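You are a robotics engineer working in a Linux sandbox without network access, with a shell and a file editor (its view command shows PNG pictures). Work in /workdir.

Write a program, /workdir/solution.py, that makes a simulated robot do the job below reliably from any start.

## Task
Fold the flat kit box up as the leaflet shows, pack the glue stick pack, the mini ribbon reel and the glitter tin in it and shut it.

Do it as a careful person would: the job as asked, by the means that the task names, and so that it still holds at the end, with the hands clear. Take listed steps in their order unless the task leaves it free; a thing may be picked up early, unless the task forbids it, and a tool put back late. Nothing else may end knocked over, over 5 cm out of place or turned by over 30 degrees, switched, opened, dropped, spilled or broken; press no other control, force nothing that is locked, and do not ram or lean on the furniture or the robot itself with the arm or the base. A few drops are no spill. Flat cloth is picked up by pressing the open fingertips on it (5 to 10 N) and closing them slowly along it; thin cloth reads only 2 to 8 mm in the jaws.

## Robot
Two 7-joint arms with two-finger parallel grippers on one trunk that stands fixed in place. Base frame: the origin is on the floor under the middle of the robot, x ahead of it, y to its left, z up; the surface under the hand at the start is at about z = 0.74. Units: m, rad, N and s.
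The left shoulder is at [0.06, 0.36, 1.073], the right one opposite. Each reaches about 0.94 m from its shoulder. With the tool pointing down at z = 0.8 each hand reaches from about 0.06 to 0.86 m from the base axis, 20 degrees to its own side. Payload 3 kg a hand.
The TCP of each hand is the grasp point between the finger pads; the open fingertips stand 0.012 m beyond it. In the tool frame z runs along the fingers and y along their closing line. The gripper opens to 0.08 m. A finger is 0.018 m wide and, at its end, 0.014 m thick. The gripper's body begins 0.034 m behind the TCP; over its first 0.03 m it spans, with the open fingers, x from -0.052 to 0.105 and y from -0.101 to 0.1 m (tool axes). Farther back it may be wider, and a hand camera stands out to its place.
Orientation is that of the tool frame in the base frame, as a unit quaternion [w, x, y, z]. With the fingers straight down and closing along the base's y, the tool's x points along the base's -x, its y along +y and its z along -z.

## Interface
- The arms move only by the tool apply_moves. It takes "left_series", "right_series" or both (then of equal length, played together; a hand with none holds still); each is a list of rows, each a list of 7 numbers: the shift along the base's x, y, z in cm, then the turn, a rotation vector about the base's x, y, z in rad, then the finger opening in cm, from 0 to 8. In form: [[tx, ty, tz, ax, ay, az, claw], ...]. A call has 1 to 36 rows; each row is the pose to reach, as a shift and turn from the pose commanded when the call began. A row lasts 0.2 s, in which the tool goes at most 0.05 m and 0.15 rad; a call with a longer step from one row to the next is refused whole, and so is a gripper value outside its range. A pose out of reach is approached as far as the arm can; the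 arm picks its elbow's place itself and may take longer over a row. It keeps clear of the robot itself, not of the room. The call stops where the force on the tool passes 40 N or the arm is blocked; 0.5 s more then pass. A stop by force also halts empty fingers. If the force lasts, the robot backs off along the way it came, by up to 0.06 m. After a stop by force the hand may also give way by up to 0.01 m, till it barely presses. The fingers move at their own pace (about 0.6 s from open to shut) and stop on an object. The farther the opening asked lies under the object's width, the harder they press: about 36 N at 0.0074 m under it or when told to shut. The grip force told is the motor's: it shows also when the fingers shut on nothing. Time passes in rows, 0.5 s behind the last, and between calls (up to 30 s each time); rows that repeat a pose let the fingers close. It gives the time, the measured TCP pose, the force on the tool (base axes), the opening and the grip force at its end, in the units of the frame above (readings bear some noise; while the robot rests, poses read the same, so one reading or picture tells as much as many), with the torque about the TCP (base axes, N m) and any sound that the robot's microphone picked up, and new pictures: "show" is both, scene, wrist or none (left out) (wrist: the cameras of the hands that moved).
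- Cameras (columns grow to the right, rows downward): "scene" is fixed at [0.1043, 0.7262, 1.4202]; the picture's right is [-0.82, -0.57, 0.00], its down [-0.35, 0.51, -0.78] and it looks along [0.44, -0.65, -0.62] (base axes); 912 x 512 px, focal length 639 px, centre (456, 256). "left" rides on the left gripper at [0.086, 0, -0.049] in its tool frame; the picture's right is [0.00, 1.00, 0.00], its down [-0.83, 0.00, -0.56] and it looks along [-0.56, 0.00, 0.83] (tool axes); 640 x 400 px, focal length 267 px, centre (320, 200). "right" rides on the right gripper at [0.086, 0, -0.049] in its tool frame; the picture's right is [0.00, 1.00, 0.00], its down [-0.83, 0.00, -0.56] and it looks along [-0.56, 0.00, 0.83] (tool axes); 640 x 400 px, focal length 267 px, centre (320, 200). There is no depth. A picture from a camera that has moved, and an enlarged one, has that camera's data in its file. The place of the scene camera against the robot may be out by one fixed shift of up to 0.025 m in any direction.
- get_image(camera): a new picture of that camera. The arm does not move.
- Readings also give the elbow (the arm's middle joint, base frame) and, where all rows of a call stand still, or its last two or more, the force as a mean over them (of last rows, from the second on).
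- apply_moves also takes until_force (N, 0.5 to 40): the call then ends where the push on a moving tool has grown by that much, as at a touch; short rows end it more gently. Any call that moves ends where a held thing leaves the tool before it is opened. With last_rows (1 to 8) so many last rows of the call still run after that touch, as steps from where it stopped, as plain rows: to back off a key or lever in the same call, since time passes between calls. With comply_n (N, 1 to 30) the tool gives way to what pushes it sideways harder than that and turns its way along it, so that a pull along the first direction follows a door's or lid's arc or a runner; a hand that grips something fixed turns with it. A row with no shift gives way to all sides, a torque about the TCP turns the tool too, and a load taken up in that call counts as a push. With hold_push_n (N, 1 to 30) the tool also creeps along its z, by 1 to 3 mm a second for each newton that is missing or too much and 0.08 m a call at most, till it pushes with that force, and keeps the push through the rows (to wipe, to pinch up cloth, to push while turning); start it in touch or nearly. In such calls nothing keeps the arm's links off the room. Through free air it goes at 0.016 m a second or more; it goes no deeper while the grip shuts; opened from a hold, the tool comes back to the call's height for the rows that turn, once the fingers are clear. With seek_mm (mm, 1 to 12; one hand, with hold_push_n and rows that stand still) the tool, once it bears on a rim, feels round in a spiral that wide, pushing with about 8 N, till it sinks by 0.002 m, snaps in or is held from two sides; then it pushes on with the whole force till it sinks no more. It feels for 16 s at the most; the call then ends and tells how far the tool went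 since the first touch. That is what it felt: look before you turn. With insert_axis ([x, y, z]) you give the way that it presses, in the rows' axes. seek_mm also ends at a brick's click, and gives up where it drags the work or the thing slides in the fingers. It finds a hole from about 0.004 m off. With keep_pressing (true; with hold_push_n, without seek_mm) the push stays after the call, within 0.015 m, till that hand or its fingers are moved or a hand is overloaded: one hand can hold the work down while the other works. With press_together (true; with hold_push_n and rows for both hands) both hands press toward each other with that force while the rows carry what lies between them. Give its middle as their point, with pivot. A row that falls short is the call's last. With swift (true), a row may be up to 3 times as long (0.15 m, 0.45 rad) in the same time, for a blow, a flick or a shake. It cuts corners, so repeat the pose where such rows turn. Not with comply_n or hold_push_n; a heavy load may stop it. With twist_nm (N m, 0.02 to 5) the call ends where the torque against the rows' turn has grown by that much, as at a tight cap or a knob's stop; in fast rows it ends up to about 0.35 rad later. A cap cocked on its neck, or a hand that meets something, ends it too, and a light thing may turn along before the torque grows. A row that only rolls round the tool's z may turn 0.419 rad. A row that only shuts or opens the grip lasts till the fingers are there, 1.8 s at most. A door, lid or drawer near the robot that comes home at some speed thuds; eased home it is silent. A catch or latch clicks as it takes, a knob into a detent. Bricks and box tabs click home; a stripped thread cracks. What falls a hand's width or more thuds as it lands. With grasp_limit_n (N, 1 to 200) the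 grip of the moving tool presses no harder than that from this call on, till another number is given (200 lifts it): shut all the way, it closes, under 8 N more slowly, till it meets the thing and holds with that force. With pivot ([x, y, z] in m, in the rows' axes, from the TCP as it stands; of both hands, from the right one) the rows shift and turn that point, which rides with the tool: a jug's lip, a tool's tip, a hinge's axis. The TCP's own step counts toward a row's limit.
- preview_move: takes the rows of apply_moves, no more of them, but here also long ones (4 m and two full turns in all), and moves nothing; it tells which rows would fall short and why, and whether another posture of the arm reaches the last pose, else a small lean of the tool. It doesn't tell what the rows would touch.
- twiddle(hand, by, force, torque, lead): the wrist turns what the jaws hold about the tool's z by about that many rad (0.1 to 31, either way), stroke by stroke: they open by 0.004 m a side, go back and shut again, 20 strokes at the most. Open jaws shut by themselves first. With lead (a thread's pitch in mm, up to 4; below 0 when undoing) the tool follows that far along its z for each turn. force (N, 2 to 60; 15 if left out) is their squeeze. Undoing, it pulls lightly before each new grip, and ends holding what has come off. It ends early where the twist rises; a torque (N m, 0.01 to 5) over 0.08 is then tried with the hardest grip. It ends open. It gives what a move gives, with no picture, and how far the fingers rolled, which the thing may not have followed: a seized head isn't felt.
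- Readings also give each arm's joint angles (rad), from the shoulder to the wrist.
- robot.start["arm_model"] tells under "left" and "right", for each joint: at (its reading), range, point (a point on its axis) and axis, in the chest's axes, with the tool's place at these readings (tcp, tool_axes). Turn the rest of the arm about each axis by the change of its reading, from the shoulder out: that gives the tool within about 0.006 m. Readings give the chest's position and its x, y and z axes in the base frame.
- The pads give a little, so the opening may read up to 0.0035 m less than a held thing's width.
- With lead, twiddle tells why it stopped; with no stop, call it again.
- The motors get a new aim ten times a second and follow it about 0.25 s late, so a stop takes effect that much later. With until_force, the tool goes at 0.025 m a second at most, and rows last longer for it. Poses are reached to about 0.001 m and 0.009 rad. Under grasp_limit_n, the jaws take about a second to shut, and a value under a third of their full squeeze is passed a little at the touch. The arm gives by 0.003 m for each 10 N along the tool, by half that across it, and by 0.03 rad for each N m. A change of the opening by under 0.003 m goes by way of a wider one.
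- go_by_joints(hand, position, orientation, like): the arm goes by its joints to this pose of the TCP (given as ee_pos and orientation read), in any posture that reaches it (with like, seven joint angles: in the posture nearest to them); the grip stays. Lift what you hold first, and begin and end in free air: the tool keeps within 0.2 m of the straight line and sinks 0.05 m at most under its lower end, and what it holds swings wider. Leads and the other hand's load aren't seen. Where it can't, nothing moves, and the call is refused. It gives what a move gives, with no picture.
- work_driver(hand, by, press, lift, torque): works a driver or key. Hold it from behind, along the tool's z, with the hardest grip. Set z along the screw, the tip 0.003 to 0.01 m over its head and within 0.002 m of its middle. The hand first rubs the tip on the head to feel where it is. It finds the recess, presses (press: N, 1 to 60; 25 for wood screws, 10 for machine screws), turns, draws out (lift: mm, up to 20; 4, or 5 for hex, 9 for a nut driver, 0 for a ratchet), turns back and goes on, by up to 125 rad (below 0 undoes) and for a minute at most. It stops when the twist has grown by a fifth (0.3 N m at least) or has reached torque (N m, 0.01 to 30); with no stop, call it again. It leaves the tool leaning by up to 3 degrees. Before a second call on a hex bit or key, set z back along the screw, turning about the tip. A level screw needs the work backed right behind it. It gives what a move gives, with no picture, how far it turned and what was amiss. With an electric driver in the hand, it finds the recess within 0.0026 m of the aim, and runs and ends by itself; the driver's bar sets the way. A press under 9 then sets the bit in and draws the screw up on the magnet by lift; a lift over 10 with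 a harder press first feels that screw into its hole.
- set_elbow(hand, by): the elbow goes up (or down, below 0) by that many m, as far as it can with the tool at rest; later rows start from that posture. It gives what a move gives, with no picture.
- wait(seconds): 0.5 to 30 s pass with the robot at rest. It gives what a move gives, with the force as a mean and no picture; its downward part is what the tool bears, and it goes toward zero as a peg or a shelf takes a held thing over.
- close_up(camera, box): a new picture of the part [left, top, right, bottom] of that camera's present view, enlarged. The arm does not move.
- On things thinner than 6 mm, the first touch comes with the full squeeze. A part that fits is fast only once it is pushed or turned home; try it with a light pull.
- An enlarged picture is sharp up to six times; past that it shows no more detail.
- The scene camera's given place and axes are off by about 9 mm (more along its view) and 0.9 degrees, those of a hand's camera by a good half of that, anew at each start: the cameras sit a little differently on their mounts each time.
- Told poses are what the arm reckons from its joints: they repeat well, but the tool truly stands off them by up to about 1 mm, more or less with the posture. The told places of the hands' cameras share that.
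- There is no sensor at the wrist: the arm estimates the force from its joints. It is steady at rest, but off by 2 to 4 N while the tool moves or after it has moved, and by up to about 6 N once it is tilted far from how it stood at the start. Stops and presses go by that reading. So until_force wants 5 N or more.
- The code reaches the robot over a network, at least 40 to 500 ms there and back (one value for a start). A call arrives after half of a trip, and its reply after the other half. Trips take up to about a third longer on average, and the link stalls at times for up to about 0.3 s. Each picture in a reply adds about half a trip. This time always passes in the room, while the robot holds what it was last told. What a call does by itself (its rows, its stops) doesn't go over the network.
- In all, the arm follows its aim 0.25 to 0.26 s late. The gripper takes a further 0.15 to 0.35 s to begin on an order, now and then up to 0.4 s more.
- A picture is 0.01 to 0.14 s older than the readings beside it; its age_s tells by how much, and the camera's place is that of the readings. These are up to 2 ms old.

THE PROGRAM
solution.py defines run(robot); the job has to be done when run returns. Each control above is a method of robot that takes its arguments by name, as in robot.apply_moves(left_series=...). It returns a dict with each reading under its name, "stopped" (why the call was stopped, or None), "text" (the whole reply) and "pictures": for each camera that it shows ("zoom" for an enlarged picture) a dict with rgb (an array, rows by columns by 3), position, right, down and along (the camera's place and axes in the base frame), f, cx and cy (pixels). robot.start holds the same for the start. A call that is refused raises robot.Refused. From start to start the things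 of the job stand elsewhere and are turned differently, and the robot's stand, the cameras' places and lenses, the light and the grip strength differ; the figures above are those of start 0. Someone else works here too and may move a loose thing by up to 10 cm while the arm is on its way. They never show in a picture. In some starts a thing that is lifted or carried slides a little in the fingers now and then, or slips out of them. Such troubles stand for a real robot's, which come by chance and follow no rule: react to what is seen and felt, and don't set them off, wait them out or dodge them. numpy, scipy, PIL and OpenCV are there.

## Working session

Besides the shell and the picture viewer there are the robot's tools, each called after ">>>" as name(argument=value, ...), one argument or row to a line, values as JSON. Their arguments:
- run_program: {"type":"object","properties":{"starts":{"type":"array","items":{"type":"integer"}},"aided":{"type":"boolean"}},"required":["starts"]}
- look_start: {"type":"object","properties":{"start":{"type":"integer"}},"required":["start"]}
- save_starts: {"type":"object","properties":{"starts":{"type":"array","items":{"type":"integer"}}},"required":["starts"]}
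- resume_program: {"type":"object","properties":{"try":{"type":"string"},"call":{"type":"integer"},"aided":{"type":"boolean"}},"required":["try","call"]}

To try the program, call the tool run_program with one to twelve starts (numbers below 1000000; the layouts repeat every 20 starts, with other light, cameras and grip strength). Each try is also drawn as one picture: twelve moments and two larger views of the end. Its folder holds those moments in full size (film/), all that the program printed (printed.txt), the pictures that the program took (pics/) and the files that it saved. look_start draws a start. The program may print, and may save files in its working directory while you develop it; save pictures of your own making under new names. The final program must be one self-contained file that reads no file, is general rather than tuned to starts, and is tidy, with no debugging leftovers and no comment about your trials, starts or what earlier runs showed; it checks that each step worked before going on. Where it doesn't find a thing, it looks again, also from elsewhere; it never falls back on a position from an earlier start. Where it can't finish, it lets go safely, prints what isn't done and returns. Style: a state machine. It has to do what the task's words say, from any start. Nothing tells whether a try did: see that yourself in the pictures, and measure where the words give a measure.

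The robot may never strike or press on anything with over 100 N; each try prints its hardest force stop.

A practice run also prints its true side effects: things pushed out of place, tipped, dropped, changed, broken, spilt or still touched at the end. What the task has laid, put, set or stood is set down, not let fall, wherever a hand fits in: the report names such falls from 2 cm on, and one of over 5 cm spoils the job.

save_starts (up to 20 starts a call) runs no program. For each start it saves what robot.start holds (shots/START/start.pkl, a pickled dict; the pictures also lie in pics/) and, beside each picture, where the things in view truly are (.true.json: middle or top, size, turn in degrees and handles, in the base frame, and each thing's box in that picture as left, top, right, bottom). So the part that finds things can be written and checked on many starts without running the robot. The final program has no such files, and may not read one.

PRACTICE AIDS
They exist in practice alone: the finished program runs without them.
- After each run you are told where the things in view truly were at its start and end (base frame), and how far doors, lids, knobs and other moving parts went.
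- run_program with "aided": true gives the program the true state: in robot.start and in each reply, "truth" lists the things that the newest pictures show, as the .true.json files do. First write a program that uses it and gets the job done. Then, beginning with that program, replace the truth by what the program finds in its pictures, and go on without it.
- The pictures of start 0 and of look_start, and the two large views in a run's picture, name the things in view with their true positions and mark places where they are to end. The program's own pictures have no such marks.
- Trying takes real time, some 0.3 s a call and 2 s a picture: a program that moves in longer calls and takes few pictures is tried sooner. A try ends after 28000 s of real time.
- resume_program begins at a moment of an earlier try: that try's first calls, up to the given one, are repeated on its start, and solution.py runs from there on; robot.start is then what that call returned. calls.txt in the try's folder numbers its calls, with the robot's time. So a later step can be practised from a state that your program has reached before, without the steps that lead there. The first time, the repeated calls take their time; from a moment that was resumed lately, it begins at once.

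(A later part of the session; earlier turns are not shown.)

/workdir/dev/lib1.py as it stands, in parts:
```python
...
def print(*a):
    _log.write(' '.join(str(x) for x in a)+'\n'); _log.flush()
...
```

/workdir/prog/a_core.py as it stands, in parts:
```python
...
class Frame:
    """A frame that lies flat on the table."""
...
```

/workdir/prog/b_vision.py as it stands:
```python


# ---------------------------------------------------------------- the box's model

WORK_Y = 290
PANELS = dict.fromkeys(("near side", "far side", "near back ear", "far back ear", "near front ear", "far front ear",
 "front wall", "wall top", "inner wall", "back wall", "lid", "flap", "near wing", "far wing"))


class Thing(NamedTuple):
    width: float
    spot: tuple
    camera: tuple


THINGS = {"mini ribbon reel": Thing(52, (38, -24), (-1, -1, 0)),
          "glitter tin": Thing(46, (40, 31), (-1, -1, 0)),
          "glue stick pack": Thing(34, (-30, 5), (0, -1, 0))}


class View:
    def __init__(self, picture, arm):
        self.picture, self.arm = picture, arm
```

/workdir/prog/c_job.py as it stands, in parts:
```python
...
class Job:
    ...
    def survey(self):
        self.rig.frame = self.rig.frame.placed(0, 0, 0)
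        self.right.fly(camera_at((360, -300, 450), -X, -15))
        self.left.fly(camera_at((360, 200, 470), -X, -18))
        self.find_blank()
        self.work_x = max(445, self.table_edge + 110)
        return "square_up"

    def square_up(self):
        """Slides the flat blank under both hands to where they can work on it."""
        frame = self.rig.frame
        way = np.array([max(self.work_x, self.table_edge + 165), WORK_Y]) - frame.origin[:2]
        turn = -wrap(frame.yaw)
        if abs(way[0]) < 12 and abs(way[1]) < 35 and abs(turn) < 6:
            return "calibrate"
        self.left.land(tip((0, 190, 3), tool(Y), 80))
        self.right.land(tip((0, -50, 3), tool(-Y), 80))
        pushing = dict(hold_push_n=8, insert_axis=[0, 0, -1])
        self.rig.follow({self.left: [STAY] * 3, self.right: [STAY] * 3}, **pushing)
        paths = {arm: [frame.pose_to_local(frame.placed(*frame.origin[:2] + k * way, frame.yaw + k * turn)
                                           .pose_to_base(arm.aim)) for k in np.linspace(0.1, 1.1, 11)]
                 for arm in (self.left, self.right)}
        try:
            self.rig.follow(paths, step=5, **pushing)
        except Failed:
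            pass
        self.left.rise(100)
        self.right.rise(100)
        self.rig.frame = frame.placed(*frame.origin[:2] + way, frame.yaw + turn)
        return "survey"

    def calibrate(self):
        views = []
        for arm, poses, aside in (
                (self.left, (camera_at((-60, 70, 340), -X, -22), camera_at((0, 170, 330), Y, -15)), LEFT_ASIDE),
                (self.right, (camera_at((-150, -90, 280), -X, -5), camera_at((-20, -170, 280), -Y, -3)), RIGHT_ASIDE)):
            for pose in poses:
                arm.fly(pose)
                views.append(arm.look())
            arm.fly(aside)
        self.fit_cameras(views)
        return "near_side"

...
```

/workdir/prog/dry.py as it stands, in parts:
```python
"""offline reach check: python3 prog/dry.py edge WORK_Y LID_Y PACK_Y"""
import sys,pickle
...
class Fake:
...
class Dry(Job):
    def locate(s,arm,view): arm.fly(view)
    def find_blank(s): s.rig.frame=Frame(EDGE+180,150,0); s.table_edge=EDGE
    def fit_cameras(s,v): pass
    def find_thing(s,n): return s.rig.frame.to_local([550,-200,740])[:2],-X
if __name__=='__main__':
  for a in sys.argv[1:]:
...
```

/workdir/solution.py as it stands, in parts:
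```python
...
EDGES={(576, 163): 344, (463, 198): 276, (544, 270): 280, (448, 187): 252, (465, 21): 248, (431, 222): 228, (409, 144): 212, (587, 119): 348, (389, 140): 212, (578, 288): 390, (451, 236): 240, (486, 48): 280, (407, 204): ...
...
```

>>> run_program(
  starts=[13,8,4,3],
  aided=true,
)

```text
start 13: the program ran to its end; ended at 120 s after 58 calls; force stops 0; side effects: none; picture: runs/069_start13/film.png
truly, at the start (base frame, m): flat kit box middle [0.499, 0.187, 0.741], turned -36.0 degrees; glue stick pack middle [0.663, -0.064, 0.752], turned -178.0 degrees; flat kit box inside top [0.5, 0.188, 0.743], turned -36.0 degrees; mini ribbon reel middle [0.678, -0.214, 0.753], turned -167.0 degrees; glitter tin middle [0.635, -0.138, 0.753], turned 168.0 degrees; order tray middle [0.66, -0.139, 0.746], turned 178.0 degrees; flat kit box left back ear middle [0.471, 0.334, 0.741], turned to 0.0 degrees (shut 90.0, open 0.0); flat kit box left side middle [0.41, 0.25, 0.741], turned to 0.0 degrees (shut 90.0, open 0.0); flat kit box back wall middle [0.56, 0.271, 0.741], turned to -0.0 degrees (shut 90.0, open 0.0); flat kit box left lid wing middle [0.539, 0.412, 0.741], turned to 0.0 degrees (shut 90.0, open 0.0); flat kit box left front ear middle [0.348, 0.163, 0.741], turned to -0.0 degrees (shut 90.0, open 0.0); flat kit box lid middle [0.618, 0.352, 0.741], turned to 0.0 degrees (shut 90.0, open 0.0); flat kit box front wall middle [0.438, 0.102, 0.741], turned to -0.0 degrees (shut 90.0, open 0.0); flat kit box right back ear middle [0.648, 0.207, 0.741], turned to 0.0 degrees (shut 90.0, open 0.0); flat kit box right side middle [0.588, 0.123, 0.741], turned to 0.0 degrees (shut 90.0, open 0.0); flat kit box wall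 top middle [0.423, 0.081, 0.741], turned to -0.0 degrees (shut 90.0, open 0.0)
truly, at the end (base frame, m): flat kit box middle [0.497, 0.291, 0.741], turned -4.0 degrees; glue stick pack middle [0.663, -0.064, 0.752], turned -178.0 degrees; flat kit box inside top [0.497, 0.292, 0.743], turned -4.0 degrees; flat kit box inner wall middle [0.487, 0.135, 0.742], turned to -0.0 degrees (shut 90.0, open 0.0); flat kit box wall top middle [0.489, 0.161, 0.742], turned to -0.0 degrees (shut 90.0, open 0.0); flat kit box front wall middle [0.49, 0.187, 0.742], turned to 0.0 degrees (shut 90.0, open 0.0); flat kit box left front ear middle [0.381, 0.191, 0.742], turned to 0.0 degrees (shut 90.0, open 0.0); flat kit box right front ear middle [0.599, 0.177, 0.742], turned to 0.0 degrees (shut 90.0, open 0.0); flat kit box lid flap middle [0.515, 0.588, 0.742], turned to 0.3 degrees (shut 90.0, open 0.0); flat kit box lid middle [0.509, 0.493, 0.741], turned to -0.0 degrees (shut 90.0, open 0.0); flat kit box left side middle [0.388, 0.297, 0.742], turned to 0.1 degrees (shut 90.0, open 0.0); flat kit box right lid wing middle [0.608, 0.49, 0.742], turned to 0.2 degrees (shut 90.0, open 0.0); flat kit box left lid wing middle [0.41, 0.503, 0.742], turned to 0.2 degrees (shut 90.0, open 0.0); flat kit box right side middle [0.606, 0.284, 0.742], turned to 0.1 degrees (shut 90.0, open 0.0); order tray middle [0.66, -0.139, 0.746], turned 178.0 degrees; flat kit box back wall middle [0.503, 0.395, 0.741], turned to -0.0 degrees (shut 90.0, open 0.0)
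truly, parts that move: flat kit box left back ear turns from 90 (shut) to 0 (open) degrees: 0 at the start, 0 to 0.1 on the way, 0.1 at the end; flat kit box left side turns from 90 (shut) to 0 (open) degrees: 0 at the start, 0 to 0.1 on the way, 0.1 at the end; flat kit box back wall turns from 90 (shut) to 0 (open) degrees: -0 at the start, -0 to -0 on the way, -0 at the end; flat kit box left lid wing turns from 90 (shut) to 0 (open) degrees: 0 at the start, -0.1 to 0.2 on the way, 0.2 at the end; flat kit box left front ear turns from 90 (shut) to 0 (open) degrees: -0 at the start, -0 to -0 on the way, 0 at the end; flat kit box lid turns from 90 (shut) to 0 (open) degrees: 0 at the start, 0 to 0 on the way, -0 at the end; flat kit box front wall turns from 90 (shut) to 0 (open) degrees: -0 at the start, -0 to -0 on the way, 0 at the end; flat kit box right back ear turns from 90 (shut) to 0 (open) degrees: 0 at the start, 0 to 0.1 on the way, 0.1 at the end

start 8: the program ran to its end; ended at 140 s after 71 calls; force stops 2, the hardest at 40 N; side effects: none; picture: runs/069_start8/film.png
truly, at the start (base frame, m): flat kit box middle [0.389, 0.14, 0.741], turned -34.0 degrees; glue stick pack middle [0.549, -0.263, 0.752], turned 130.0 degrees; flat kit box inside top [0.39, 0.141, 0.743], turned -34.0 degrees; mini ribbon reel middle [0.439, -0.368, 0.753], turned 141.0 degrees; glitter tin middle [0.474, -0.287, 0.753], turned 116.0 degrees; flat kit box right front ear middle [0.42, -0.009, 0.741], turned to -0.0 degrees (shut 90.0, open 0.0); flat kit box front wall middle [0.331, 0.054, 0.741], turned to -0.0 degrees (shut 90.0, open 0.0); flat kit box right side middle [0.48, 0.079, 0.741], turned to 0.0 degrees (shut 90.0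, open 0.0); flat kit box wall top middle [0.316, 0.032, 0.741], turned to -0.0 degrees (shut 90.0, open 0.0); flat kit box inner wall middle [0.302, 0.011, 0.741], turned to -0.0 degrees (shut 90.0, open 0.0); order tray middle [0.488, -0.307, 0.746], turned 126.0 degrees; flat kit box right back ear middle [0.538, 0.165, 0.741], turned to 0.0 degrees (shut 90.0, open 0.0); flat kit box back wall middle [0.448, 0.226, 0.741], turned to -0.0 degrees (shut 90.0, open 0.0); flat kit box left front ear middle [0.239, 0.113, 0.741], turned to -0.0 degrees (shut 90.0, open 0.0); flat kit box left side middle [0.299, 0.201, 0.741], turned to 0.0 degrees (shut 90.0, open 0.0); flat kit box left back ear middle [0.357, 0.287, 0.741], turned to 0.0 degrees (shut 90.0, open 0.0)
truly, at the end (base frame, m): flat kit box middle [0.444, 0.289, 0.742], turned -4.0 degrees; flat kit box inside top [0.444, 0.291, 0.743], turned -4.0 degrees; mini ribbon reel middle [0.439, -0.368, 0.753], turned 141.0 degrees; flat kit box inner wall middle [0.435, 0.134, 0.742], turned to -0.0 degrees (shut 90.0, open 0.0); flat kit box wall top middle [0.436, 0.159, 0.742], turned to -0.0 degrees (shut 90.0, open 0.0); flat kit box front wall middle [0.438, 0.185, 0.742], turned to 0.0 degrees (shut 90.0, open 0.0); flat kit box left front ear middle [0.329, 0.189, 0.742], turned to 0.0 degrees (shut 90.0, open 0.0); flat kit box right front ear middle [0.546, 0.176, 0.742], turned to 0.0 degrees (shut 90.0, open 0.0); flat kit box lid flap middle [0.463, 0.586, 0.742], turned to 0.2 degrees (shut 90.0, open 0.0); flat kit box lid middle [0.457, 0.492, 0.741], turned to 0.0 degrees (shut 90.0, open 0.0); flat kit box left side middle [0.335, 0.296, 0.742], turned to 0.1 degrees (shut 90.0, open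 0.0); flat kit box right lid wing middle [0.556, 0.489, 0.742], turned to 0.2 degrees (shut 90.0, open 0.0); flat kit box left lid wing middle [0.358, 0.501, 0.742], turned to 0.2 degrees (shut 90.0, open 0.0); flat kit box right side middle [0.553, 0.282, 0.742], turned to 0.1 degrees (shut 90.0, open 0.0); flat kit box back wall middle [0.451, 0.393, 0.742], turned to -0.0 degrees (shut 90.0, open 0.0); flat kit box right back ear middle [0.56, 0.386, 0.742], turned to 0.2 degrees (shut 90.0, open 0.0)
truly, parts that move: flat kit box right front ear turns from 90 (shut) to 0 (open) degrees: -0 at the start, -0 to -0 on the way, 0 at the end; flat kit box front wall turns from 90 (shut) to 0 (open) degrees: -0 at the start, -0 to -0 on the way, 0 at the end; flat kit box right side turns from 90 (shut) to 0 (open) degrees: 0 at the start, 0 to 0.1 on the way, 0.1 at the end; flat kit box wall top turns from 90 (shut) to 0 (open) degrees: -0 at the start, -0 to -0 on the way, -0 at the end; flat kit box inner wall turns from 90 (shut) to 0 (open) degrees: -0 at the start, -0 to -0 on the way, -0 at the end; flat kit box right back ear turns from 90 (shut) to 0 (open) degrees: 0 at the start, 0 to 0.2 on the way, 0.2 at the end; flat kit box back wall turns from 90 (shut) to 0 (open) degrees: -0 at the start, -0.1 to -0 on the way, -0 at the end; flat kit box left front ear turns from 90 (shut) to 0 (open) degrees: -0 at the start, -0 to -0 on the way, 0 at the end

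start 4: the program ran to its end; ended at 137 s after 72 calls; force stops 2, the hardest at 40 N; side effects: none; picture: runs/069_start4/film.png
truly, at the start (base frame, m): flat kit box middle [0.465, 0.021, 0.741], turned 2.0 degrees; glue stick pack middle [0.405, -0.395, 0.752], turned -7.0 degrees; flat kit box inside top [0.465, 0.023, 0.743], turned 2.0 degrees; mini ribbon reel middle [0.413, -0.244, 0.753], turned 4.0 degrees; glitter tin middle [0.443, -0.326, 0.753], turned -21.0 degrees; order tray middle [0.419, -0.321, 0.746], turned -11.0 degrees; flat kit box back wall middle [0.462, 0.125, 0.741], turned to -0.0 degrees (shut 90.0, open 0.0); flat kit box right back ear middle [0.571, 0.128, 0.741], turned to 0.0 degrees (shut 90.0, open 0.0); flat kit box right side middle [0.574, 0.025, 0.741], turned to 0.0 degrees (shut 90.0, open 0.0); purple t-shirt middle [0.782, -0.355, 0.776], its own corners (two of the hem, then the upper outer ends) [[0.783, -0.275, 0.742], [0.793, -0.347, 0.742], [0.69, -0.402, 0.741], [0.865, -0.3, 0.741]], the middle of its top edge [0.769, -0.437, 0.745], 19% lying open; flat kit box left back ear middle [0.353, 0.121, 0.741], turned to 0.0 degrees (shut 90.0, open 0.0); flat kit box left side middle [0.356, 0.017, 0.741], turned to 0.0 degrees (shut 90.0, open 0.0); box leaflet middle [0.721, -0.016, 0.873], turned -103.0 degrees; flat kit box lid middle [0.459, 0.224, 0.741], turned to 0.0 degrees (shut 90.0, open 0.0); flat kit box front wall middle [0.469, -0.083, 0.741], turned to -0.0 degrees (shut 90.0, open 0.0); flat kit box right lid wing middle [0.558, 0.23, 0.741], turned to 0.0 degrees (shut 90.0, open 0.0)
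truly, at the end (base frame, m): flat kit box middle [0.451, 0.289, 0.741], turned 0.0 degrees; glue stick pack middle [0.405, -0.395, 0.752], turned -7.0 degrees; flat kit box inside top [0.451, 0.291, 0.743], turned 0.0 degrees; mini ribbon reel middle [0.413, -0.244, 0.753], turned 4.0 degrees; glitter tin middle [0.443, -0.326, 0.753], turned -21.0 degrees; flat kit box inner wall middle [0.452, 0.133, 0.742], turned to -0.0 degrees (shut 90.0, open 0.0); flat kit box wall top middle [0.451, 0.159, 0.742], turned to -0.0 degrees (shut 90.0, open 0.0); flat kit box front wall middle [0.451, 0.185, 0.742], turned to 0.0 degrees (shut 90.0, open 0.0); flat kit box left front ear middle [0.342, 0.182, 0.742], turned to 0.0 degrees (shut 90.0, open 0.0); flat kit box right front ear middle [0.56, 0.183, 0.742], turned to 0.0 degrees (shut 90.0, open 0.0); flat kit box lid flap middle [0.449, 0.587, 0.742], turned to 0.2 degrees (shut 90.0, open 0.0); flat kit box lid middle [0.449, 0.492, 0.742], turned to -0.0 degrees (shut 90.0, open 0.0); flat kit box left side middle [0.341, 0.288, 0.742], turned to 0.2 degrees (shut 90.0, open 0.0); box leaflet middle [0.721, -0.016, 0.873], turned -103.0 degrees; flat kit box right lid wing middle [0.549, 0.496, 0.742], turned to 0.3 degrees (shut 90.0, open 0.0); flat kit box left lid wing middle [0.35, 0.495, 0.742], turned to 0.3 degrees (shut 90.0, open 0.0)
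truly, parts that move: flat kit box back wall turns from 90 (shut) to 0 (open) degrees: -0 at the start, -0 to -0 on the way, 0 at the end; flat kit box right back ear turns from 90 (shut) to 0 (open) degrees: 0 at the start, 0 to 0.2 on the way, 0.2 at the end; flat kit box right side turns from 90 (shut) to 0 (open) degrees: 0 at the start, 0 to 0.2 on the way, 0.2 at the end; flat kit box left back ear turns from 90 (shut) to 0 (open) degrees: 0 at the start, 0 to 0.1 on the way, 0.1 at the end; flat kit box left side turns from 90 (shut) to 0 (open) degrees: 0 at the start, 0 to 0.2 on the way, 0.2 at the end; flat kit box lid turns from 90 (shut) to 0 (open) degrees: 0 at the start, 0 to 0 on the way, -0 at the end; flat kit box front wall turns from 90 (shut) to 0 (open) degrees: -0 at the start, -0 to -0 on the way, 0 at the end; flat kit box right lid wing turns from 90 (shut) to 0 (open) degrees: 0 at the start, 0 to 0.3 on the way, 0.3 at the end

start 3: the program ran to its end; ended at 12 s after 9 calls; force stops 0; side effects: kit box lid is still touched; picture: runs/069_start3/film.png
truly, at the start (base frame, m): flat kit box middle [0.448, 0.187, 0.741], turned 24.0 degrees; glue stick pack middle [0.555, -0.166, 0.752], turned 68.0 degrees; flat kit box inside top [0.448, 0.188, 0.743], turned 24.0 degrees; mini ribbon reel middle [0.412, -0.117, 0.753], turned 79.0 degrees; glitter tin middle [0.499, -0.11, 0.753], turned 54.0 degrees; purple t-shirt middle [0.782, -0.155, 0.776], its own corners (two of the hem, then the upper outer ends) [[0.782, -0.075, 0.742], [0.793, -0.147, 0.742], [0.69, -0.202, 0.741], [0.865, -0.1, 0.741]], the middle of its top edge [0.769, -0.237, 0.745], 19% lying open; order tray middle [0.488, -0.133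, 0.746], turned 64.0 degrees; flat kit box right side middle [0.548, 0.231, 0.741], turned to 0.0 degrees (shut 90.0, open 0.0); flat kit box right back ear middle [0.506, 0.326, 0.741], turned to 0.0 degrees (shut 90.0, open 0.0); flat kit box back wall middle [0.406, 0.282, 0.741], turned to -0.0 degrees (shut 90.0, open 0.0); box leaflet middle [0.786, 0.303, 0.873], turned -74.0 degrees; flat kit box right front ear middle [0.591, 0.133, 0.741], turned to -0.0 degrees (shut 90.0, open 0.0); flat kit box inner wall middle [0.511, 0.044, 0.741], turned to -0.0 degrees (shut 90.0, open 0.0); flat kit box front wall middle [0.491, 0.091, 0.741], turned to -0.0 degrees (shut 90.0, open 0.0); flat kit box right lid wing middle [0.456, 0.415, 0.741], turned to 0.0 degrees (shut 90.0, open 0.0); flat kit box wall top middle [0.501, 0.068, 0.741], turned to -0.0 degrees (shut 90.0, open 0.0)
truly, at the end (base frame, m): flat kit box middle [0.448, 0.187, 0.742], turned 24.0 degrees; glue stick pack middle [0.555, -0.166, 0.752], turned 68.0 degrees; flat kit box inside top [0.448, 0.188, 0.743], turned 24.0 degrees; mini ribbon reel middle [0.412, -0.117, 0.753], turned 79.0 degrees; glitter tin middle [0.499, -0.11, 0.753], turned 54.0 degrees; flat kit box lid middle [0.366, 0.373, 0.741], turned to 0.0 degrees (shut 90.0, open 0.0); flat kit box back wall middle [0.406, 0.282, 0.742], turned to -0.0 degrees (shut 90.0, open 0.0); flat kit box left lid wing middle [0.274, 0.335, 0.742], turned to 0.1 degrees (shut 90.0, open 0.0); flat kit box right lid wing middle [0.456, 0.415, 0.742], turned to 0.0 degrees (shut 90.0, open 0.0); flat kit box lid flap middle [0.328, 0.459, 0.742], turned to 0.0 degrees (shut 90.0, open 0.0); flat kit box left back ear middle [0.307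, 0.237, 0.742], turned to 0.0 degrees (shut 90.0, open 0.0); flat kit box right back ear middle [0.506, 0.326, 0.742], turned to 0.0 degrees (shut 90.0, open 0.0); flat kit box left side middle [0.349, 0.143, 0.742], turned to 0.0 degrees (shut 90.0, open 0.0); flat kit box right side middle [0.548, 0.231, 0.742], turned to -0.0 degrees (shut 90.0, open 0.0); flat kit box front wall middle [0.491, 0.091, 0.741], turned to 0.0 degrees (shut 90.0, open 0.0); flat kit box left front ear middle [0.392, 0.045, 0.742], turned to 0.0 degrees (shut 90.0, open 0.0)
truly, parts that move: flat kit box right side turns from 90 (shut) to 0 (open) degrees: 0 at the start, 0 to 0 on the way, -0 at the end; flat kit box right back ear turns from 90 (shut) to 0 (open) degrees: 0 at the start, 0 to 0 on the way, 0 at the end; flat kit box back wall turns from 90 (shut) to 0 (open) degrees: -0 at the start, -0 to -0 on the way, -0 at the end; flat kit box right front ear turns from 90 (shut) to 0 (open) degrees: -0 at the start, -0 to -0 on the way, -0 at the end; flat kit box inner wall turns from 90 (shut) to 0 (open) degrees: -0 at the start, -0 to -0 on the way, -0 at the end; flat kit box front wall turns from 90 (shut) to 0 (open) degrees: -0 at the start, -0 to -0 on the way, 0 at the end; flat kit box right lid wing turns from 90 (shut) to 0 (open) degrees: 0 at the start, 0 to 0 on the way, 0 at the end; flat kit box wall top turns from 90 (shut) to 0 (open) degrees: -0 at the start, -0 to -0 on the way, -0 at the end
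```

```bash
cd /workdir; dev/L 4
```

```text
=== /workdir/runs/069_start3/

survey 0 t=0
blank [448.1 186.8 740. ] 23.95996772036566 edge 252
square_up 4 t=4
FAILED 8 Failed('the robot refused a move (it found no way there; nothing moved)') w 80.0 80.0
END 
=== /workdir/runs/069_start4/

survey 0 t=0
blank [465.4 21.1 740. ] 1.9427174446447764 edge 248
square_up 4 t=4 | stop 12 stopped in row 13 (right hand): the force on the tool passed its limit at 40 N (the readin
survey 14 t=23
blank [466.4 58.4 740. ] 1.943722060757008 edge 248
square_up 18 t=29 | stop 26 stopped in row 21 (right hand): the force on the tool passed its limit at 40 N (the readin
survey 28 t=51
blank [465.6 129.4 740. ] 1.679351196325666 edge 248
square_up 32 t=58
survey 43 t=85
blank [457.2 278.3 740. ] 0.7334219515313454 edge 248
square_up 47 t=92
survey 57 t=114
blank [450.5 289.4 740. ] 0.2649319955007944 edge 248
square_up 61 t=121
calibrate 61 t=121 | cal drift [-0. 0.1] 0.0
END 
=== /workdir/runs/069_start8/

survey 0 t=0
blank [389.3 140.1 740. ] -34.02526147629444 edge 212
square_up 4 t=4 | stop 12 stopped in row 7 (right hand): the force on the tool passed its limit at 40 N (the reading
survey 14 t=24
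blank [395.4 153. 740. ] -32.19074598715367 edge 212
square_up 18 t=30 | stop 26 stopped in row 33 (right hand): the force on the tool passed its limit at 40 N (the readin
survey 28 t=56
blank [430.5 240. 740. ] -18.803120536343226 edge 212
square_up 32 t=62
survey 42 t=86
blank [442.6 284.2 740. ] -7.548547274187259 edge 212
square_up 46 t=94
survey 56 t=116
blank [444.4 289.2 740. ] -3.7297498530897175 edge 212
square_up 60 t=124
calibrate 60 t=124 | cal drift [-0.1 -0. ] 0.1
END 
=== /workdir/runs/069_start13/

survey 0 t=0
blank [499.3 186.6 740. ] -35.718765142606514 edge 328
square_up 4 t=4
survey 15 t=33
blank [507. 281.2 740. ] -12.7148146867475 edge 328
square_up 19 t=40
survey 29 t=64
blank [500. 289.2 740. ] -6.360159913495182 edge 328
square_up 33 t=71
survey 43 t=93
blank [496.8 290.5 740. ] -3.613607434158198 edge 328
square_up 47 t=100
calibrate 47 t=100 | cal drift [-0.1 0.1] 0.1
END 
```

```bash
cd /workdir; python3 - <<'EOF'
s=open('prog/c_job.py').read()
a=s.index('    def square_up'); b=s.index('    def calibrate')
open('prog/old_square_up.txt','w').write(s[a:b])
s=s[:a]+s[b:]
s=s.replace('return "square_up"','return "calibrate"')
open('prog/c_job.py','w').write(s)
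s=open('prog/dry.py').read()
s=s.replace("def find_blank(s): s.rig.frame=Frame(EDGE+180,150,0); s.table_edge=EDGE","def find_blank(s): s.rig.frame=Frame(*POSE); s.table_edge=EDGE")
s=s[:s.index("if __name__")]+'''
exec(open('/workdir/prog/edges.txt').read())
YAW=[-14,-1,16,24,2,6,-22,1,-34,3,16,24,-27,-36,0,-3,-19,15,21,-9]
if __name__=='__main__':
  for i in (map(int,sys.argv[2:]) if sys.argv[2:] else range(20)):
    xy=list(EDGES)[i]; EDGE=EDGES[xy]; POSE=(*xy,YAW[i])
    f=Fake(); j=Dry(f); st='survey'
    while st not in('done',sys.argv[1]): f.state=st; st=getattr(j,st)()
    print(i,POSE,' '.join(f'{k[0]}/{k[1]}:e{v[0]:.0f},m{v[1]:.2f}@{v[2]},el{v[3]:.2f}' for k,v in f.rep.items() if v[0]>1 or v[1]<.14 or v[3]<.75))
'''
open('prog/dry.py','w').write(s)
EOF
time python3 prog/dry.py back_ears
```

```text
0 (576, 163, -14) 
1 (463, 198, -1) 
2 (544, 270, 16) 
3 (448, 187, 24) calibrate/l:e2,m0.15@4,el2.49
4 (465, 21, 2) 
5 (431, 222, 6) 
6 (409, 144, -22) 
7 (587, 119, 1) 
8 (389, 140, -34) near_side/r:e0,m0.05@7,el2.04
9 (578, 288, 3) 
10 (451, 236, 16) 
11 (486, 48, 24) calibrate/l:e1,m0.15@4,el2.24
12 (407, 204, -27) 
13 (499, 187, -36) 
14 (627, 156, 0) 
15 (462, 210, -3) 
16 (566, 186, -19) 
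17 (489, 244, 15) 
18 (531, 182, 21) 
19 (423, 216, -9) 
real	0m39.014s
user	0m39.004s
sys	0m0.076s
```

```bash
cd /workdir; prog/mk
```

```text
(no output)
```

>>> run_program(
  starts=[8,3,14,4,1],
  aided=true,
)

```text
start 8: the program ran to its end; ended at 97 s after 48 calls; force stops 0; side effects: kit box left side is still touched; picture: runs/070_start8/film.png
truly, at the start (base frame, m): flat kit box middle [0.389, 0.14, 0.741], turned -34.0 degrees; glue stick pack middle [0.549, -0.263, 0.752], turned 130.0 degrees; flat kit box inside top [0.39, 0.141, 0.743], turned -34.0 degrees; mini ribbon reel middle [0.439, -0.368, 0.753], turned 141.0 degrees; glitter tin middle [0.474, -0.287, 0.753], turned 116.0 degrees; flat kit box right front ear middle [0.42, -0.009, 0.741], turned to -0.0 degrees (shut 90.0, open 0.0); flat kit box front wall middle [0.331, 0.054, 0.741], turned to -0.0 degrees (shut 90.0, open 0.0); flat kit box right side middle [0.48, 0.079, 0.741], turned to 0.0 degrees (shut 90.0, open 0.0); flat kit box wall top middle [0.316, 0.032, 0.741], turned to -0.0 degrees (shut 90.0, open 0.0); flat kit box inner wall middle [0.302, 0.011, 0.741], turned to -0.0 degrees (shut 90.0, open 0.0); order tray middle [0.488, -0.307, 0.746], turned 126.0 degrees; flat kit box right back ear middle [0.538, 0.165, 0.741], turned to 0.0 degrees (shut 90.0, open 0.0); flat kit box back wall middle [0.448, 0.226, 0.741], turned to -0.0 degrees (shut 90.0, open 0.0); flat kit box left front ear middle [0.239, 0.113, 0.741], turned to -0.0 degrees (shut 90.0, open 0.0); flat kit box left side middle [0.299, 0.201, 0.741], turned to 0.0 degrees (shut 90.0, open 0.0); flat kit box left back ear middle [0.357, 0.287, 0.741], turned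 to 0.0 degrees (shut 90.0, open 0.0)
truly, at the end (base frame, m): flat kit box middle [0.446, 0.29, 0.742], turned 0.0 degrees; flat kit box inside top [0.446, 0.291, 0.743], turned 0.0 degrees; glitter tin middle [0.474, -0.287, 0.753], turned 116.0 degrees; flat kit box left side middle [0.362, 0.29, 0.764], turned to 97.3 degrees (shut 90.0, open 0.0); flat kit box left front ear middle [0.356, 0.184, 0.765], turned to -12.5 degrees (shut 90.0, open 0.0); flat kit box front wall middle [0.445, 0.185, 0.742], turned to 0.1 degrees (shut 90.0, open 0.0); flat kit box left back ear middle [0.357, 0.393, 0.764], turned to -12.5 degrees (shut 90.0, open 0.0); flat kit box wall top middle [0.445, 0.16, 0.742], turned to -0.0 degrees (shut 90.0, open 0.0); flat kit box inner wall middle [0.445, 0.134, 0.742], turned to -0.0 degrees (shut 90.0, open 0.0); flat kit box back wall middle [0.446, 0.394, 0.742], turned to 0.0 degrees (shut 90.0, open 0.0); flat kit box right side middle [0.555, 0.289, 0.742], turned to 0.1 degrees (shut 90.0, open 0.0); flat kit box right front ear middle [0.554, 0.183, 0.742], turned to 0.0 degrees (shut 90.0, open 0.0); flat kit box right back ear middle [0.555, 0.393, 0.742], turned to 0.1 degrees (shut 90.0, open 0.0); flat kit box left lid wing middle [0.347, 0.496, 0.742], turned to 0.0 degrees (shut 90.0, open 0.0); flat kit box lid middle [0.446, 0.493, 0.742], turned to -0.0 degrees (shut 90.0, open 0.0); flat kit box right lid wing middle [0.545, 0.496, 0.742], turned to 0.0 degrees (shut 90.0, open 0.0)
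truly, parts that move: flat kit box right front ear turns from 90 (shut) to 0 (open) degrees: -0 at the start, -0 to -0 on the way, 0 at the end; flat kit box front wall turns from 90 (shut) to 0 (open) degrees: -0 at the start, -0 to 0.1 on the way, 0.1 at the end; flat kit box right side turns from 90 (shut) to 0 (open) degrees: 0 at the start, 0 to 0.1 on the way, 0.1 at the end; flat kit box wall top turns from 90 (shut) to 0 (open) degrees: -0 at the start, -0 to -0 on the way, -0 at the end; flat kit box inner wall turns from 90 (shut) to 0 (open) degrees: -0 at the start, -0 to -0 on the way, -0 at the end; flat kit box right back ear turns from 90 (shut) to 0 (open) degrees: 0 at the start, 0 to 0.1 on the way, 0.1 at the end; flat kit box back wall turns from 90 (shut) to 0 (open) degrees: -0 at the start, -0 to 0.1 on the way, 0 at the end; flat kit box left front ear turns from 90 (shut) to 0 (open) degrees: -0 at the start, -27.4 to -0 on the way, -12.5 at the end

start 3: the program ran to its end; ended at 223 s after 115 calls; force stops 1, the hardest at 40 N; side effects: kit box is still touched; picture: runs/070_start3/film.png
truly, at the start (base frame, m): flat kit box middle [0.448, 0.187, 0.741], turned 24.0 degrees; glue stick pack middle [0.555, -0.166, 0.752], turned 68.0 degrees; flat kit box inside top [0.448, 0.188, 0.743], turned 24.0 degrees; mini ribbon reel middle [0.412, -0.117, 0.753], turned 79.0 degrees; glitter tin middle [0.499, -0.11, 0.753], turned 54.0 degrees; purple t-shirt middle [0.782, -0.155, 0.776], its own corners (two of the hem, then the upper outer ends) [[0.782, -0.075, 0.742], [0.793, -0.147, 0.742], [0.69, -0.202, 0.741], [0.865, -0.1, 0.741]], the middle of its top edge [0.769, -0.237, 0.745], 19% lying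 open; order tray middle [0.488, -0.133, 0.746], turned 64.0 degrees; flat kit box right side middle [0.548, 0.231, 0.741], turned to 0.0 degrees (shut 90.0, open 0.0); flat kit box right back ear middle [0.506, 0.326, 0.741], turned to 0.0 degrees (shut 90.0, open 0.0); flat kit box back wall middle [0.406, 0.282, 0.741], turned to -0.0 degrees (shut 90.0, open 0.0); box leaflet middle [0.786, 0.303, 0.873], turned -74.0 degrees; flat kit box right front ear middle [0.591, 0.133, 0.741], turned to -0.0 degrees (shut 90.0, open 0.0); flat kit box inner wall middle [0.511, 0.044, 0.741], turned to -0.0 degrees (shut 90.0, open 0.0); flat kit box front wall middle [0.491, 0.091, 0.741], turned to -0.0 degrees (shut 90.0, open 0.0); flat kit box right lid wing middle [0.456, 0.415, 0.741], turned to 0.0 degrees (shut 90.0, open 0.0); flat kit box wall top middle [0.501, 0.068, 0.741], turned to -0.0 degrees (shut 90.0, open 0.0)
truly, at the end (base frame, m): flat kit box middle [0.443, 0.292, 0.741], turned 1.0 degrees; flat kit box inside top [0.443, 0.293, 0.743], turned 1.0 degrees; flat kit box left front ear middle [0.346, 0.183, 0.761], turned to -11.3 degrees (shut 90.0, open 0.0); flat kit box back wall middle [0.44, 0.396, 0.741], turned to 0.0 degrees (shut 90.0, open 0.0); flat kit box right back ear middle [0.509, 0.372, 0.77], turned to 88.8 degrees (shut 90.0, open 0.0); flat kit box left back ear middle [0.37, 0.369, 0.771], turned to 87.3 degrees (shut 90.0, open 0.0); flat kit box left side middle [0.348, 0.289, 0.763], turned to 69.2 degrees (shut 90.0, open 0.0); flat kit box right side middle [0.535, 0.294, 0.763], turned to 74.8 degrees (shut 90.0, open 0.0); flat kit box right front ear middle [0.51, 0.213, 0.771], turned to 86.3 degrees (shut 90.0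, open 0.0); flat kit box front wall middle [0.445, 0.187, 0.742], turned to 0.4 degrees (shut 90.0, open 0.0); flat kit box wall top middle [0.446, 0.162, 0.742], turned to -0.0 degrees (shut 90.0, open 0.0); flat kit box inner wall middle [0.446, 0.136, 0.742], turned to -0.0 degrees (shut 90.0, open 0.0); flat kit box lid middle [0.438, 0.495, 0.741], turned to -0.0 degrees (shut 90.0, open 0.0); flat kit box left lid wing middle [0.339, 0.495, 0.742], turned to 1.0 degrees (shut 90.0, open 0.0); flat kit box right lid wing middle [0.537, 0.5, 0.742], turned to 0.0 degrees (shut 90.0, open 0.0); flat kit box lid flap middle [0.436, 0.589, 0.742], turned to 0.0 degrees (shut 90.0, open 0.0)
truly, parts that move: flat kit box right side turns from 90 (shut) to 0 (open) degrees: 0 at the start, 0 to 141.9 on the way, 74.8 at the end; flat kit box right back ear turns from 90 (shut) to 0 (open) degrees: 0 at the start, -8.6 to 165.4 on the way, 88.8 at the end; flat kit box back wall turns from 90 (shut) to 0 (open) degrees: -0 at the start, -0.1 to 1.1 on the way, 0 at the end; flat kit box right front ear turns from 90 (shut) to 0 (open) degrees: -0 at the start, -8.6 to 165 on the way, 86.3 at the end; flat kit box inner wall turns from 90 (shut) to 0 (open) degrees: -0 at the start, -0 to -0 on the way, -0 at the end; flat kit box front wall turns from 90 (shut) to 0 (open) degrees: -0 at the start, -0 to 0.8 on the way, 0.4 at the end; flat kit box right lid wing turns from 90 (shut) to 0 (open) degrees: 0 at the start, 0 to 0 on the way, 0 at the end; flat kit box wall top turns from 90 (shut) to 0 (open) degrees: -0 at the start, -0 to -0 on the way, -0 at the end

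start 14: the program ran to its end; ended at 240 s after 123 calls; force stops 1, the hardest at 40 N; side effects: kit box is still touched; picture: runs/070_start14/film.png
truly, at the start (base frame, m): flat kit box middle [0.627, 0.156, 0.741], turned 0.0 degrees; glue stick pack middle [0.674, -0.179, 0.752], turned 70.0 degrees; flat kit box inside top [0.627, 0.158, 0.743], turned 0.0 degrees; mini ribbon reel middle [0.529, -0.135, 0.753], turned 81.0 degrees; glitter tin middle [0.616, -0.125, 0.753], turned 56.0 degrees; flat kit box back wall middle [0.626, 0.26, 0.741], turned to -0.0 degrees (shut 90.0, open 0.0); flat kit box right back ear middle [0.735, 0.26, 0.741], turned to 0.0 degrees (shut 90.0, open 0.0); flat kit box right side middle [0.736, 0.157, 0.741], turned to 0.0 degrees (shut 90.0, open 0.0); flat kit box lid middle [0.625, 0.359, 0.741], turned to 0.0 degrees (shut 90.0, open 0.0); flat kit box left back ear middle [0.517, 0.259, 0.741], turned to 0.0 degrees (shut 90.0, open 0.0); flat kit box right lid wing middle [0.725, 0.363, 0.741], turned to 0.0 degrees (shut 90.0, open 0.0); flat kit box left side middle [0.517, 0.155, 0.741], turned to 0.0 degrees (shut 90.0, open 0.0); flat kit box front wall middle [0.627, 0.052, 0.741], turned to -0.0 degrees (shut 90.0, open 0.0); flat kit box right front ear middle [0.736, 0.05, 0.741], turned to -0.0 degrees (shut 90.0, open 0.0); order tray middle [0.605, -0.148, 0.746], turned 66.0 degrees; flat kit box left lid wing middle [0.526, 0.362, 0.741], turned to 0.0 degrees (shut 90.0, open 0.0)
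truly, at the end (base frame, m): flat kit box middle [0.493, 0.259, 0.741], turned -17.0 degrees; glue stick pack middle [0.674, -0.179, 0.752], turned 70.0 degrees; flat kit box inside top [0.493, 0.26, 0.743], turned -17.0 degrees; mini ribbon reel middle [0.529, -0.135, 0.753], turned 81.0 degrees; glitter tin middle [0.616, -0.125, 0.753], turned 56.0 degrees; flat kit box inner wall middle [0.447, 0.11, 0.742], turned to -0.0 degrees (shut 90.0, open 0.0); flat kit box wall top middle [0.454, 0.134, 0.742], turned to 0.0 degrees (shut 90.0, open 0.0); flat kit box front wall middle [0.462, 0.159, 0.742], turned to 0.1 degrees (shut 90.0, open 0.0); flat kit box back wall middle [0.524, 0.358, 0.741], turned to 0.0 degrees (shut 90.0, open 0.0); flat kit box left side middle [0.406, 0.286, 0.764], turned to 78.1 degrees (shut 90.0, open 0.0); flat kit box right side middle [0.597, 0.226, 0.742], turned to 0.5 degrees (shut 90.0, open 0.0); flat kit box left front ear middle [0.409, 0.203, 0.769], turned to 90.6 degrees (shut 90.0, open 0.0); flat kit box left back ear middle [0.434, 0.385, 0.763], turned to -6.6 degrees (shut 90.0, open 0.0); flat kit box right front ear middle [0.565, 0.124, 0.742], turned to 0.4 degrees (shut 90.0, open 0.0); flat kit box right back ear middle [0.627, 0.325, 0.742], turned to 0.1 degrees (shut 90.0, open 0.0); flat kit box lid middle [0.553, 0.453, 0.742], turned to -0.0 degrees (shut 90.0, open 0.0)
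truly, parts that move: flat kit box back wall turns from 90 (shut) to 0 (open) degrees: -0 at the start, -0 to 0.1 on the way, 0 at the end; flat kit box right back ear turns from 90 (shut) to 0 (open) degrees: 0 at the start, 0 to 0.1 on the way, 0.1 at the end; flat kit box right side turns from 90 (shut) to 0 (open) degrees: 0 at the start, 0 to 0.8 on the way, 0.5 at the end; flat kit box lid turns from 90 (shut) to 0 (open) degrees: 0 at the start, -0.1 to 0 on the way, -0 at the end; flat kit box left back ear turns from 90 (shut) to 0 (open) degrees: 0 at the start, -29.2 to 0.1 on the way, -6.6 at the end; flat kit box right lid wing turns from 90 (shut) to 0 (open) degrees: 0 at the start, 0 to 0 on the way, 0 at the end; flat kit box left side turns from 90 (shut) to 0 (open) degrees: 0 at the start, 0 to 147.8 on the way, 78.1 at the end; flat kit box front wall turns from 90 (shut) to 0 (open) degrees: -0 at the start, -0 to 0.7 on the way, 0.1 at the end

start 4: the program ran to its end; ended at 90 s after 47 calls; force stops 0; side effects: kit box left side is still touched; picture: runs/070_start4/film.png
truly, at the start (base frame, m): flat kit box middle [0.465, 0.021, 0.741], turned 2.0 degrees; glue stick pack middle [0.405, -0.395, 0.752], turned -7.0 degrees; flat kit box inside top [0.465, 0.023, 0.743], turned 2.0 degrees; mini ribbon reel middle [0.413, -0.244, 0.753], turned 4.0 degrees; glitter tin middle [0.443, -0.326, 0.753], turned -21.0 degrees; order tray middle [0.419, -0.321, 0.746], turned -11.0 degrees; flat kit box back wall middle [0.462, 0.125, 0.741], turned to -0.0 degrees (shut 90.0, open 0.0); flat kit box right back ear middle [0.571, 0.128, 0.741], turned to 0.0 degrees (shut 90.0, open 0.0); flat kit box right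 side middle [0.574, 0.025, 0.741], turned to 0.0 degrees (shut 90.0, open 0.0); purple t-shirt middle [0.782, -0.355, 0.776], its own corners (two of the hem, then the upper outer ends) [[0.783, -0.275, 0.742], [0.793, -0.347, 0.742], [0.69, -0.402, 0.741], [0.865, -0.3, 0.741]], the middle of its top edge [0.769, -0.437, 0.745], 19% lying open; flat kit box left back ear middle [0.353, 0.121, 0.741], turned to 0.0 degrees (shut 90.0, open 0.0); flat kit box left side middle [0.356, 0.017, 0.741], turned to 0.0 degrees (shut 90.0, open 0.0); box leaflet middle [0.721, -0.016, 0.873], turned -103.0 degrees; flat kit box lid middle [0.459, 0.224, 0.741], turned to 0.0 degrees (shut 90.0, open 0.0); flat kit box front wall middle [0.469, -0.083, 0.741], turned to -0.0 degrees (shut 90.0, open 0.0); flat kit box right lid wing middle [0.558, 0.23, 0.741], turned to 0.0 degrees (shut 90.0, open 0.0)
truly, at the end (base frame, m): flat kit box middle [0.454, 0.189, 0.742], turned 1.0 degrees; glue stick pack middle [0.405, -0.395, 0.752], turned -7.0 degrees; flat kit box inside top [0.454, 0.191, 0.743], turned 1.0 degrees; flat kit box left side middle [0.367, 0.187, 0.764], turned to 90.0 degrees (shut 90.0, open 0.0); flat kit box left front ear middle [0.361, 0.081, 0.764], turned to -17.3 degrees (shut 90.0, open 0.0); flat kit box front wall middle [0.456, 0.085, 0.742], turned to 0.2 degrees (shut 90.0, open 0.0); flat kit box left back ear middle [0.357, 0.289, 0.764], turned to -17.3 degrees (shut 90.0, open 0.0); flat kit box wall top middle [0.457, 0.059, 0.742], turned to -0.0 degrees (shut 90.0, open 0.0); flat kit box inner wall middle [0.458, 0.033, 0.742], turned to -0.0 degrees (shut 90.0, open 0.0); flat kit box back wall middle [0.451, 0.293, 0.741], turned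 to 0.0 degrees (shut 90.0, open 0.0); flat kit box right side middle [0.563, 0.192, 0.742], turned to 0.1 degrees (shut 90.0, open 0.0); flat kit box right front ear middle [0.565, 0.085, 0.742], turned to 0.0 degrees (shut 90.0, open 0.0); flat kit box left lid wing middle [0.35, 0.393, 0.742], turned to 0.0 degrees (shut 90.0, open 0.0); flat kit box right back ear middle [0.56, 0.295, 0.742], turned to 0.1 degrees (shut 90.0, open 0.0); flat kit box lid middle [0.449, 0.392, 0.742], turned to -0.0 degrees (shut 90.0, open 0.0); flat kit box right lid wing middle [0.548, 0.397, 0.742], turned to 0.0 degrees (shut 90.0, open 0.0)
truly, parts that move: flat kit box back wall turns from 90 (shut) to 0 (open) degrees: -0 at the start, -0 to 0.1 on the way, 0 at the end; flat kit box right back ear turns from 90 (shut) to 0 (open) degrees: 0 at the start, 0 to 0.1 on the way, 0.1 at the end; flat kit box right side turns from 90 (shut) to 0 (open) degrees: 0 at the start, 0 to 0.1 on the way, 0.1 at the end; flat kit box left back ear turns from 90 (shut) to 0 (open) degrees: 0 at the start, -31.8 to 0.1 on the way, -17.3 at the end; flat kit box left side turns from 90 (shut) to 0 (open) degrees: 0 at the start, 0 to 148.6 on the way, 90 at the end; flat kit box lid turns from 90 (shut) to 0 (open) degrees: 0 at the start, -0.1 to 0 on the way, -0 at the end; flat kit box front wall turns from 90 (shut) to 0 (open) degrees: -0 at the start, -0 to 0.2 on the way, 0.2 at the end; flat kit box right lid wing turns from 90 (shut) to 0 (open) degrees: 0 at the start, 0 to 0 on the way, 0 at the end

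start 1: the program ran to its end; ended at 244 s after 122 calls; force stops 1, the hardest at 40 N; side effects: kit box is still touched; picture: runs/070_start1/film.png
truly, at the start (base frame, m): flat kit box middle [0.463, 0.198, 0.741], turned -1.0 degrees; glue stick pack middle [0.617, -0.156, 0.752], turned 163.0 degrees; flat kit box inside top [0.463, 0.2, 0.743], turned -1.0 degrees; mini ribbon reel middle [0.581, -0.303, 0.753], turned 174.0 degrees; glitter tin middle [0.567, -0.217, 0.753], turned 149.0 degrees; box leaflet middle [0.797, 0.219, 0.873], turned -96.0 degrees; order tray middle [0.59, -0.226, 0.746], turned 159.0 degrees; flat kit box right side middle [0.572, 0.197, 0.741], turned to 0.0 degrees (shut 90.0, open 0.0); flat kit box right back ear middle [0.572, 0.301, 0.741], turned to 0.0 degrees (shut 90.0, open 0.0); flat kit box right front ear middle [0.57, 0.091, 0.741], turned to -0.0 degrees (shut 90.0, open 0.0); flat kit box back wall middle [0.464, 0.303, 0.741], turned to -0.0 degrees (shut 90.0, open 0.0); flat kit box front wall middle [0.461, 0.094, 0.741], turned to -0.0 degrees (shut 90.0, open 0.0); flat kit box right lid wing middle [0.564, 0.404, 0.741], turned to 0.0 degrees (shut 90.0, open 0.0); flat kit box wall top middle [0.461, 0.068, 0.741], turned to -0.0 degrees (shut 90.0, open 0.0); flat kit box inner wall middle [0.461, 0.043, 0.741], turned to -0.0 degrees (shut 90.0, open 0.0); purple t-shirt middle [0.832, -0.255, 0.776], its own corners (two of the hem, then the upper outer ends) [[0.832, -0.175, 0.742], [0.843, -0.248, 0.742], [0.74, -0.302, 0.741], [0.915, -0.2, 0.741]], the middle of its top edge [0.819, -0.337, 0.745], 19% lying open
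truly, at the end (base frame, m): flat kit box middle [0.443, 0.29, 0.741], turned 0.0 degrees; flat kit box inside top [0.443, 0.292, 0.743], turned 0.0 degrees; flat kit box inner wall middle [0.443, 0.135, 0.742], turned to -0.0 degrees (shut 90.0, open 0.0); flat kit box wall top middle [0.443, 0.16, 0.742], turned to -0.0 degrees (shut 90.0, open 0.0); flat kit box front wall middle [0.443, 0.186, 0.742], turned to 0.1 degrees (shut 90.0, open 0.0); flat kit box back wall middle [0.442, 0.394, 0.742], turned to 0.1 degrees (shut 90.0, open 0.0); flat kit box left back ear middle [0.376, 0.369, 0.769], turned to 88.3 degrees (shut 90.0, open 0.0); flat kit box right back ear middle [0.51, 0.369, 0.77], turned to 87.7 degrees (shut 90.0, open 0.0); flat kit box right side middle [0.535, 0.29, 0.763], turned to 74.9 degrees (shut 90.0, open 0.0); flat kit box left side middle [0.351, 0.29, 0.764], turned to 77.1 degrees (shut 90.0, open 0.0); flat kit box left front ear middle [0.379, 0.212, 0.77], turned to 90.0 degrees (shut 90.0, open 0.0); flat kit box right front ear middle [0.507, 0.212, 0.771], turned to 89.9 degrees (shut 90.0, open 0.0); flat kit box lid middle [0.442, 0.493, 0.742], turned to -0.1 degrees (shut 90.0, open 0.0); flat kit box right lid wing middle [0.542, 0.496, 0.742], turned to 0.0 degrees (shut 90.0, open 0.0); flat kit box left lid wing middle [0.343, 0.496, 0.742], turned to 1.0 degrees (shut 90.0, open 0.0); flat kit box lid flap middle [0.442, 0.588, 0.741], turned to 0.0 degrees (shut 90.0, open 0.0)
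truly, parts that move: flat kit box right side turns from 90 (shut) to 0 (open) degrees: 0 at the start, 0 to 141.4 on the way, 74.9 at the end; flat kit box right back ear turns from 90 (shut) to 0 (open) degrees: 0 at the start, -7.9 to 165.3 on the way, 87.7 at the end; flat kit box right front ear turns from 90 (shut) to 0 (open) degrees: -0 at the start, -7.8 to 167.5 on the way, 89.9 at the end; flat kit box back wall turns from 90 (shut) to 0 (open) degrees: -0 at the start, -0 to 0.5 on the way, 0.1 at the end; flat kit box front wall turns from 90 (shut) to 0 (open) degrees: -0 at the start, -0 to 0.1 on the way, 0.1 at the end; flat kit box right lid wing turns from 90 (shut) to 0 (open) degrees: 0 at the start, 0 to 0 on the way, 0 at the end; flat kit box wall top turns from 90 (shut) to 0 (open) degrees: -0 at the start, -0 to -0 on the way, -0 at the end; flat kit box inner wall turns from 90 (shut) to 0 (open) degrees: -0 at the start, -0 to -0 on the way, -0 at the end
```

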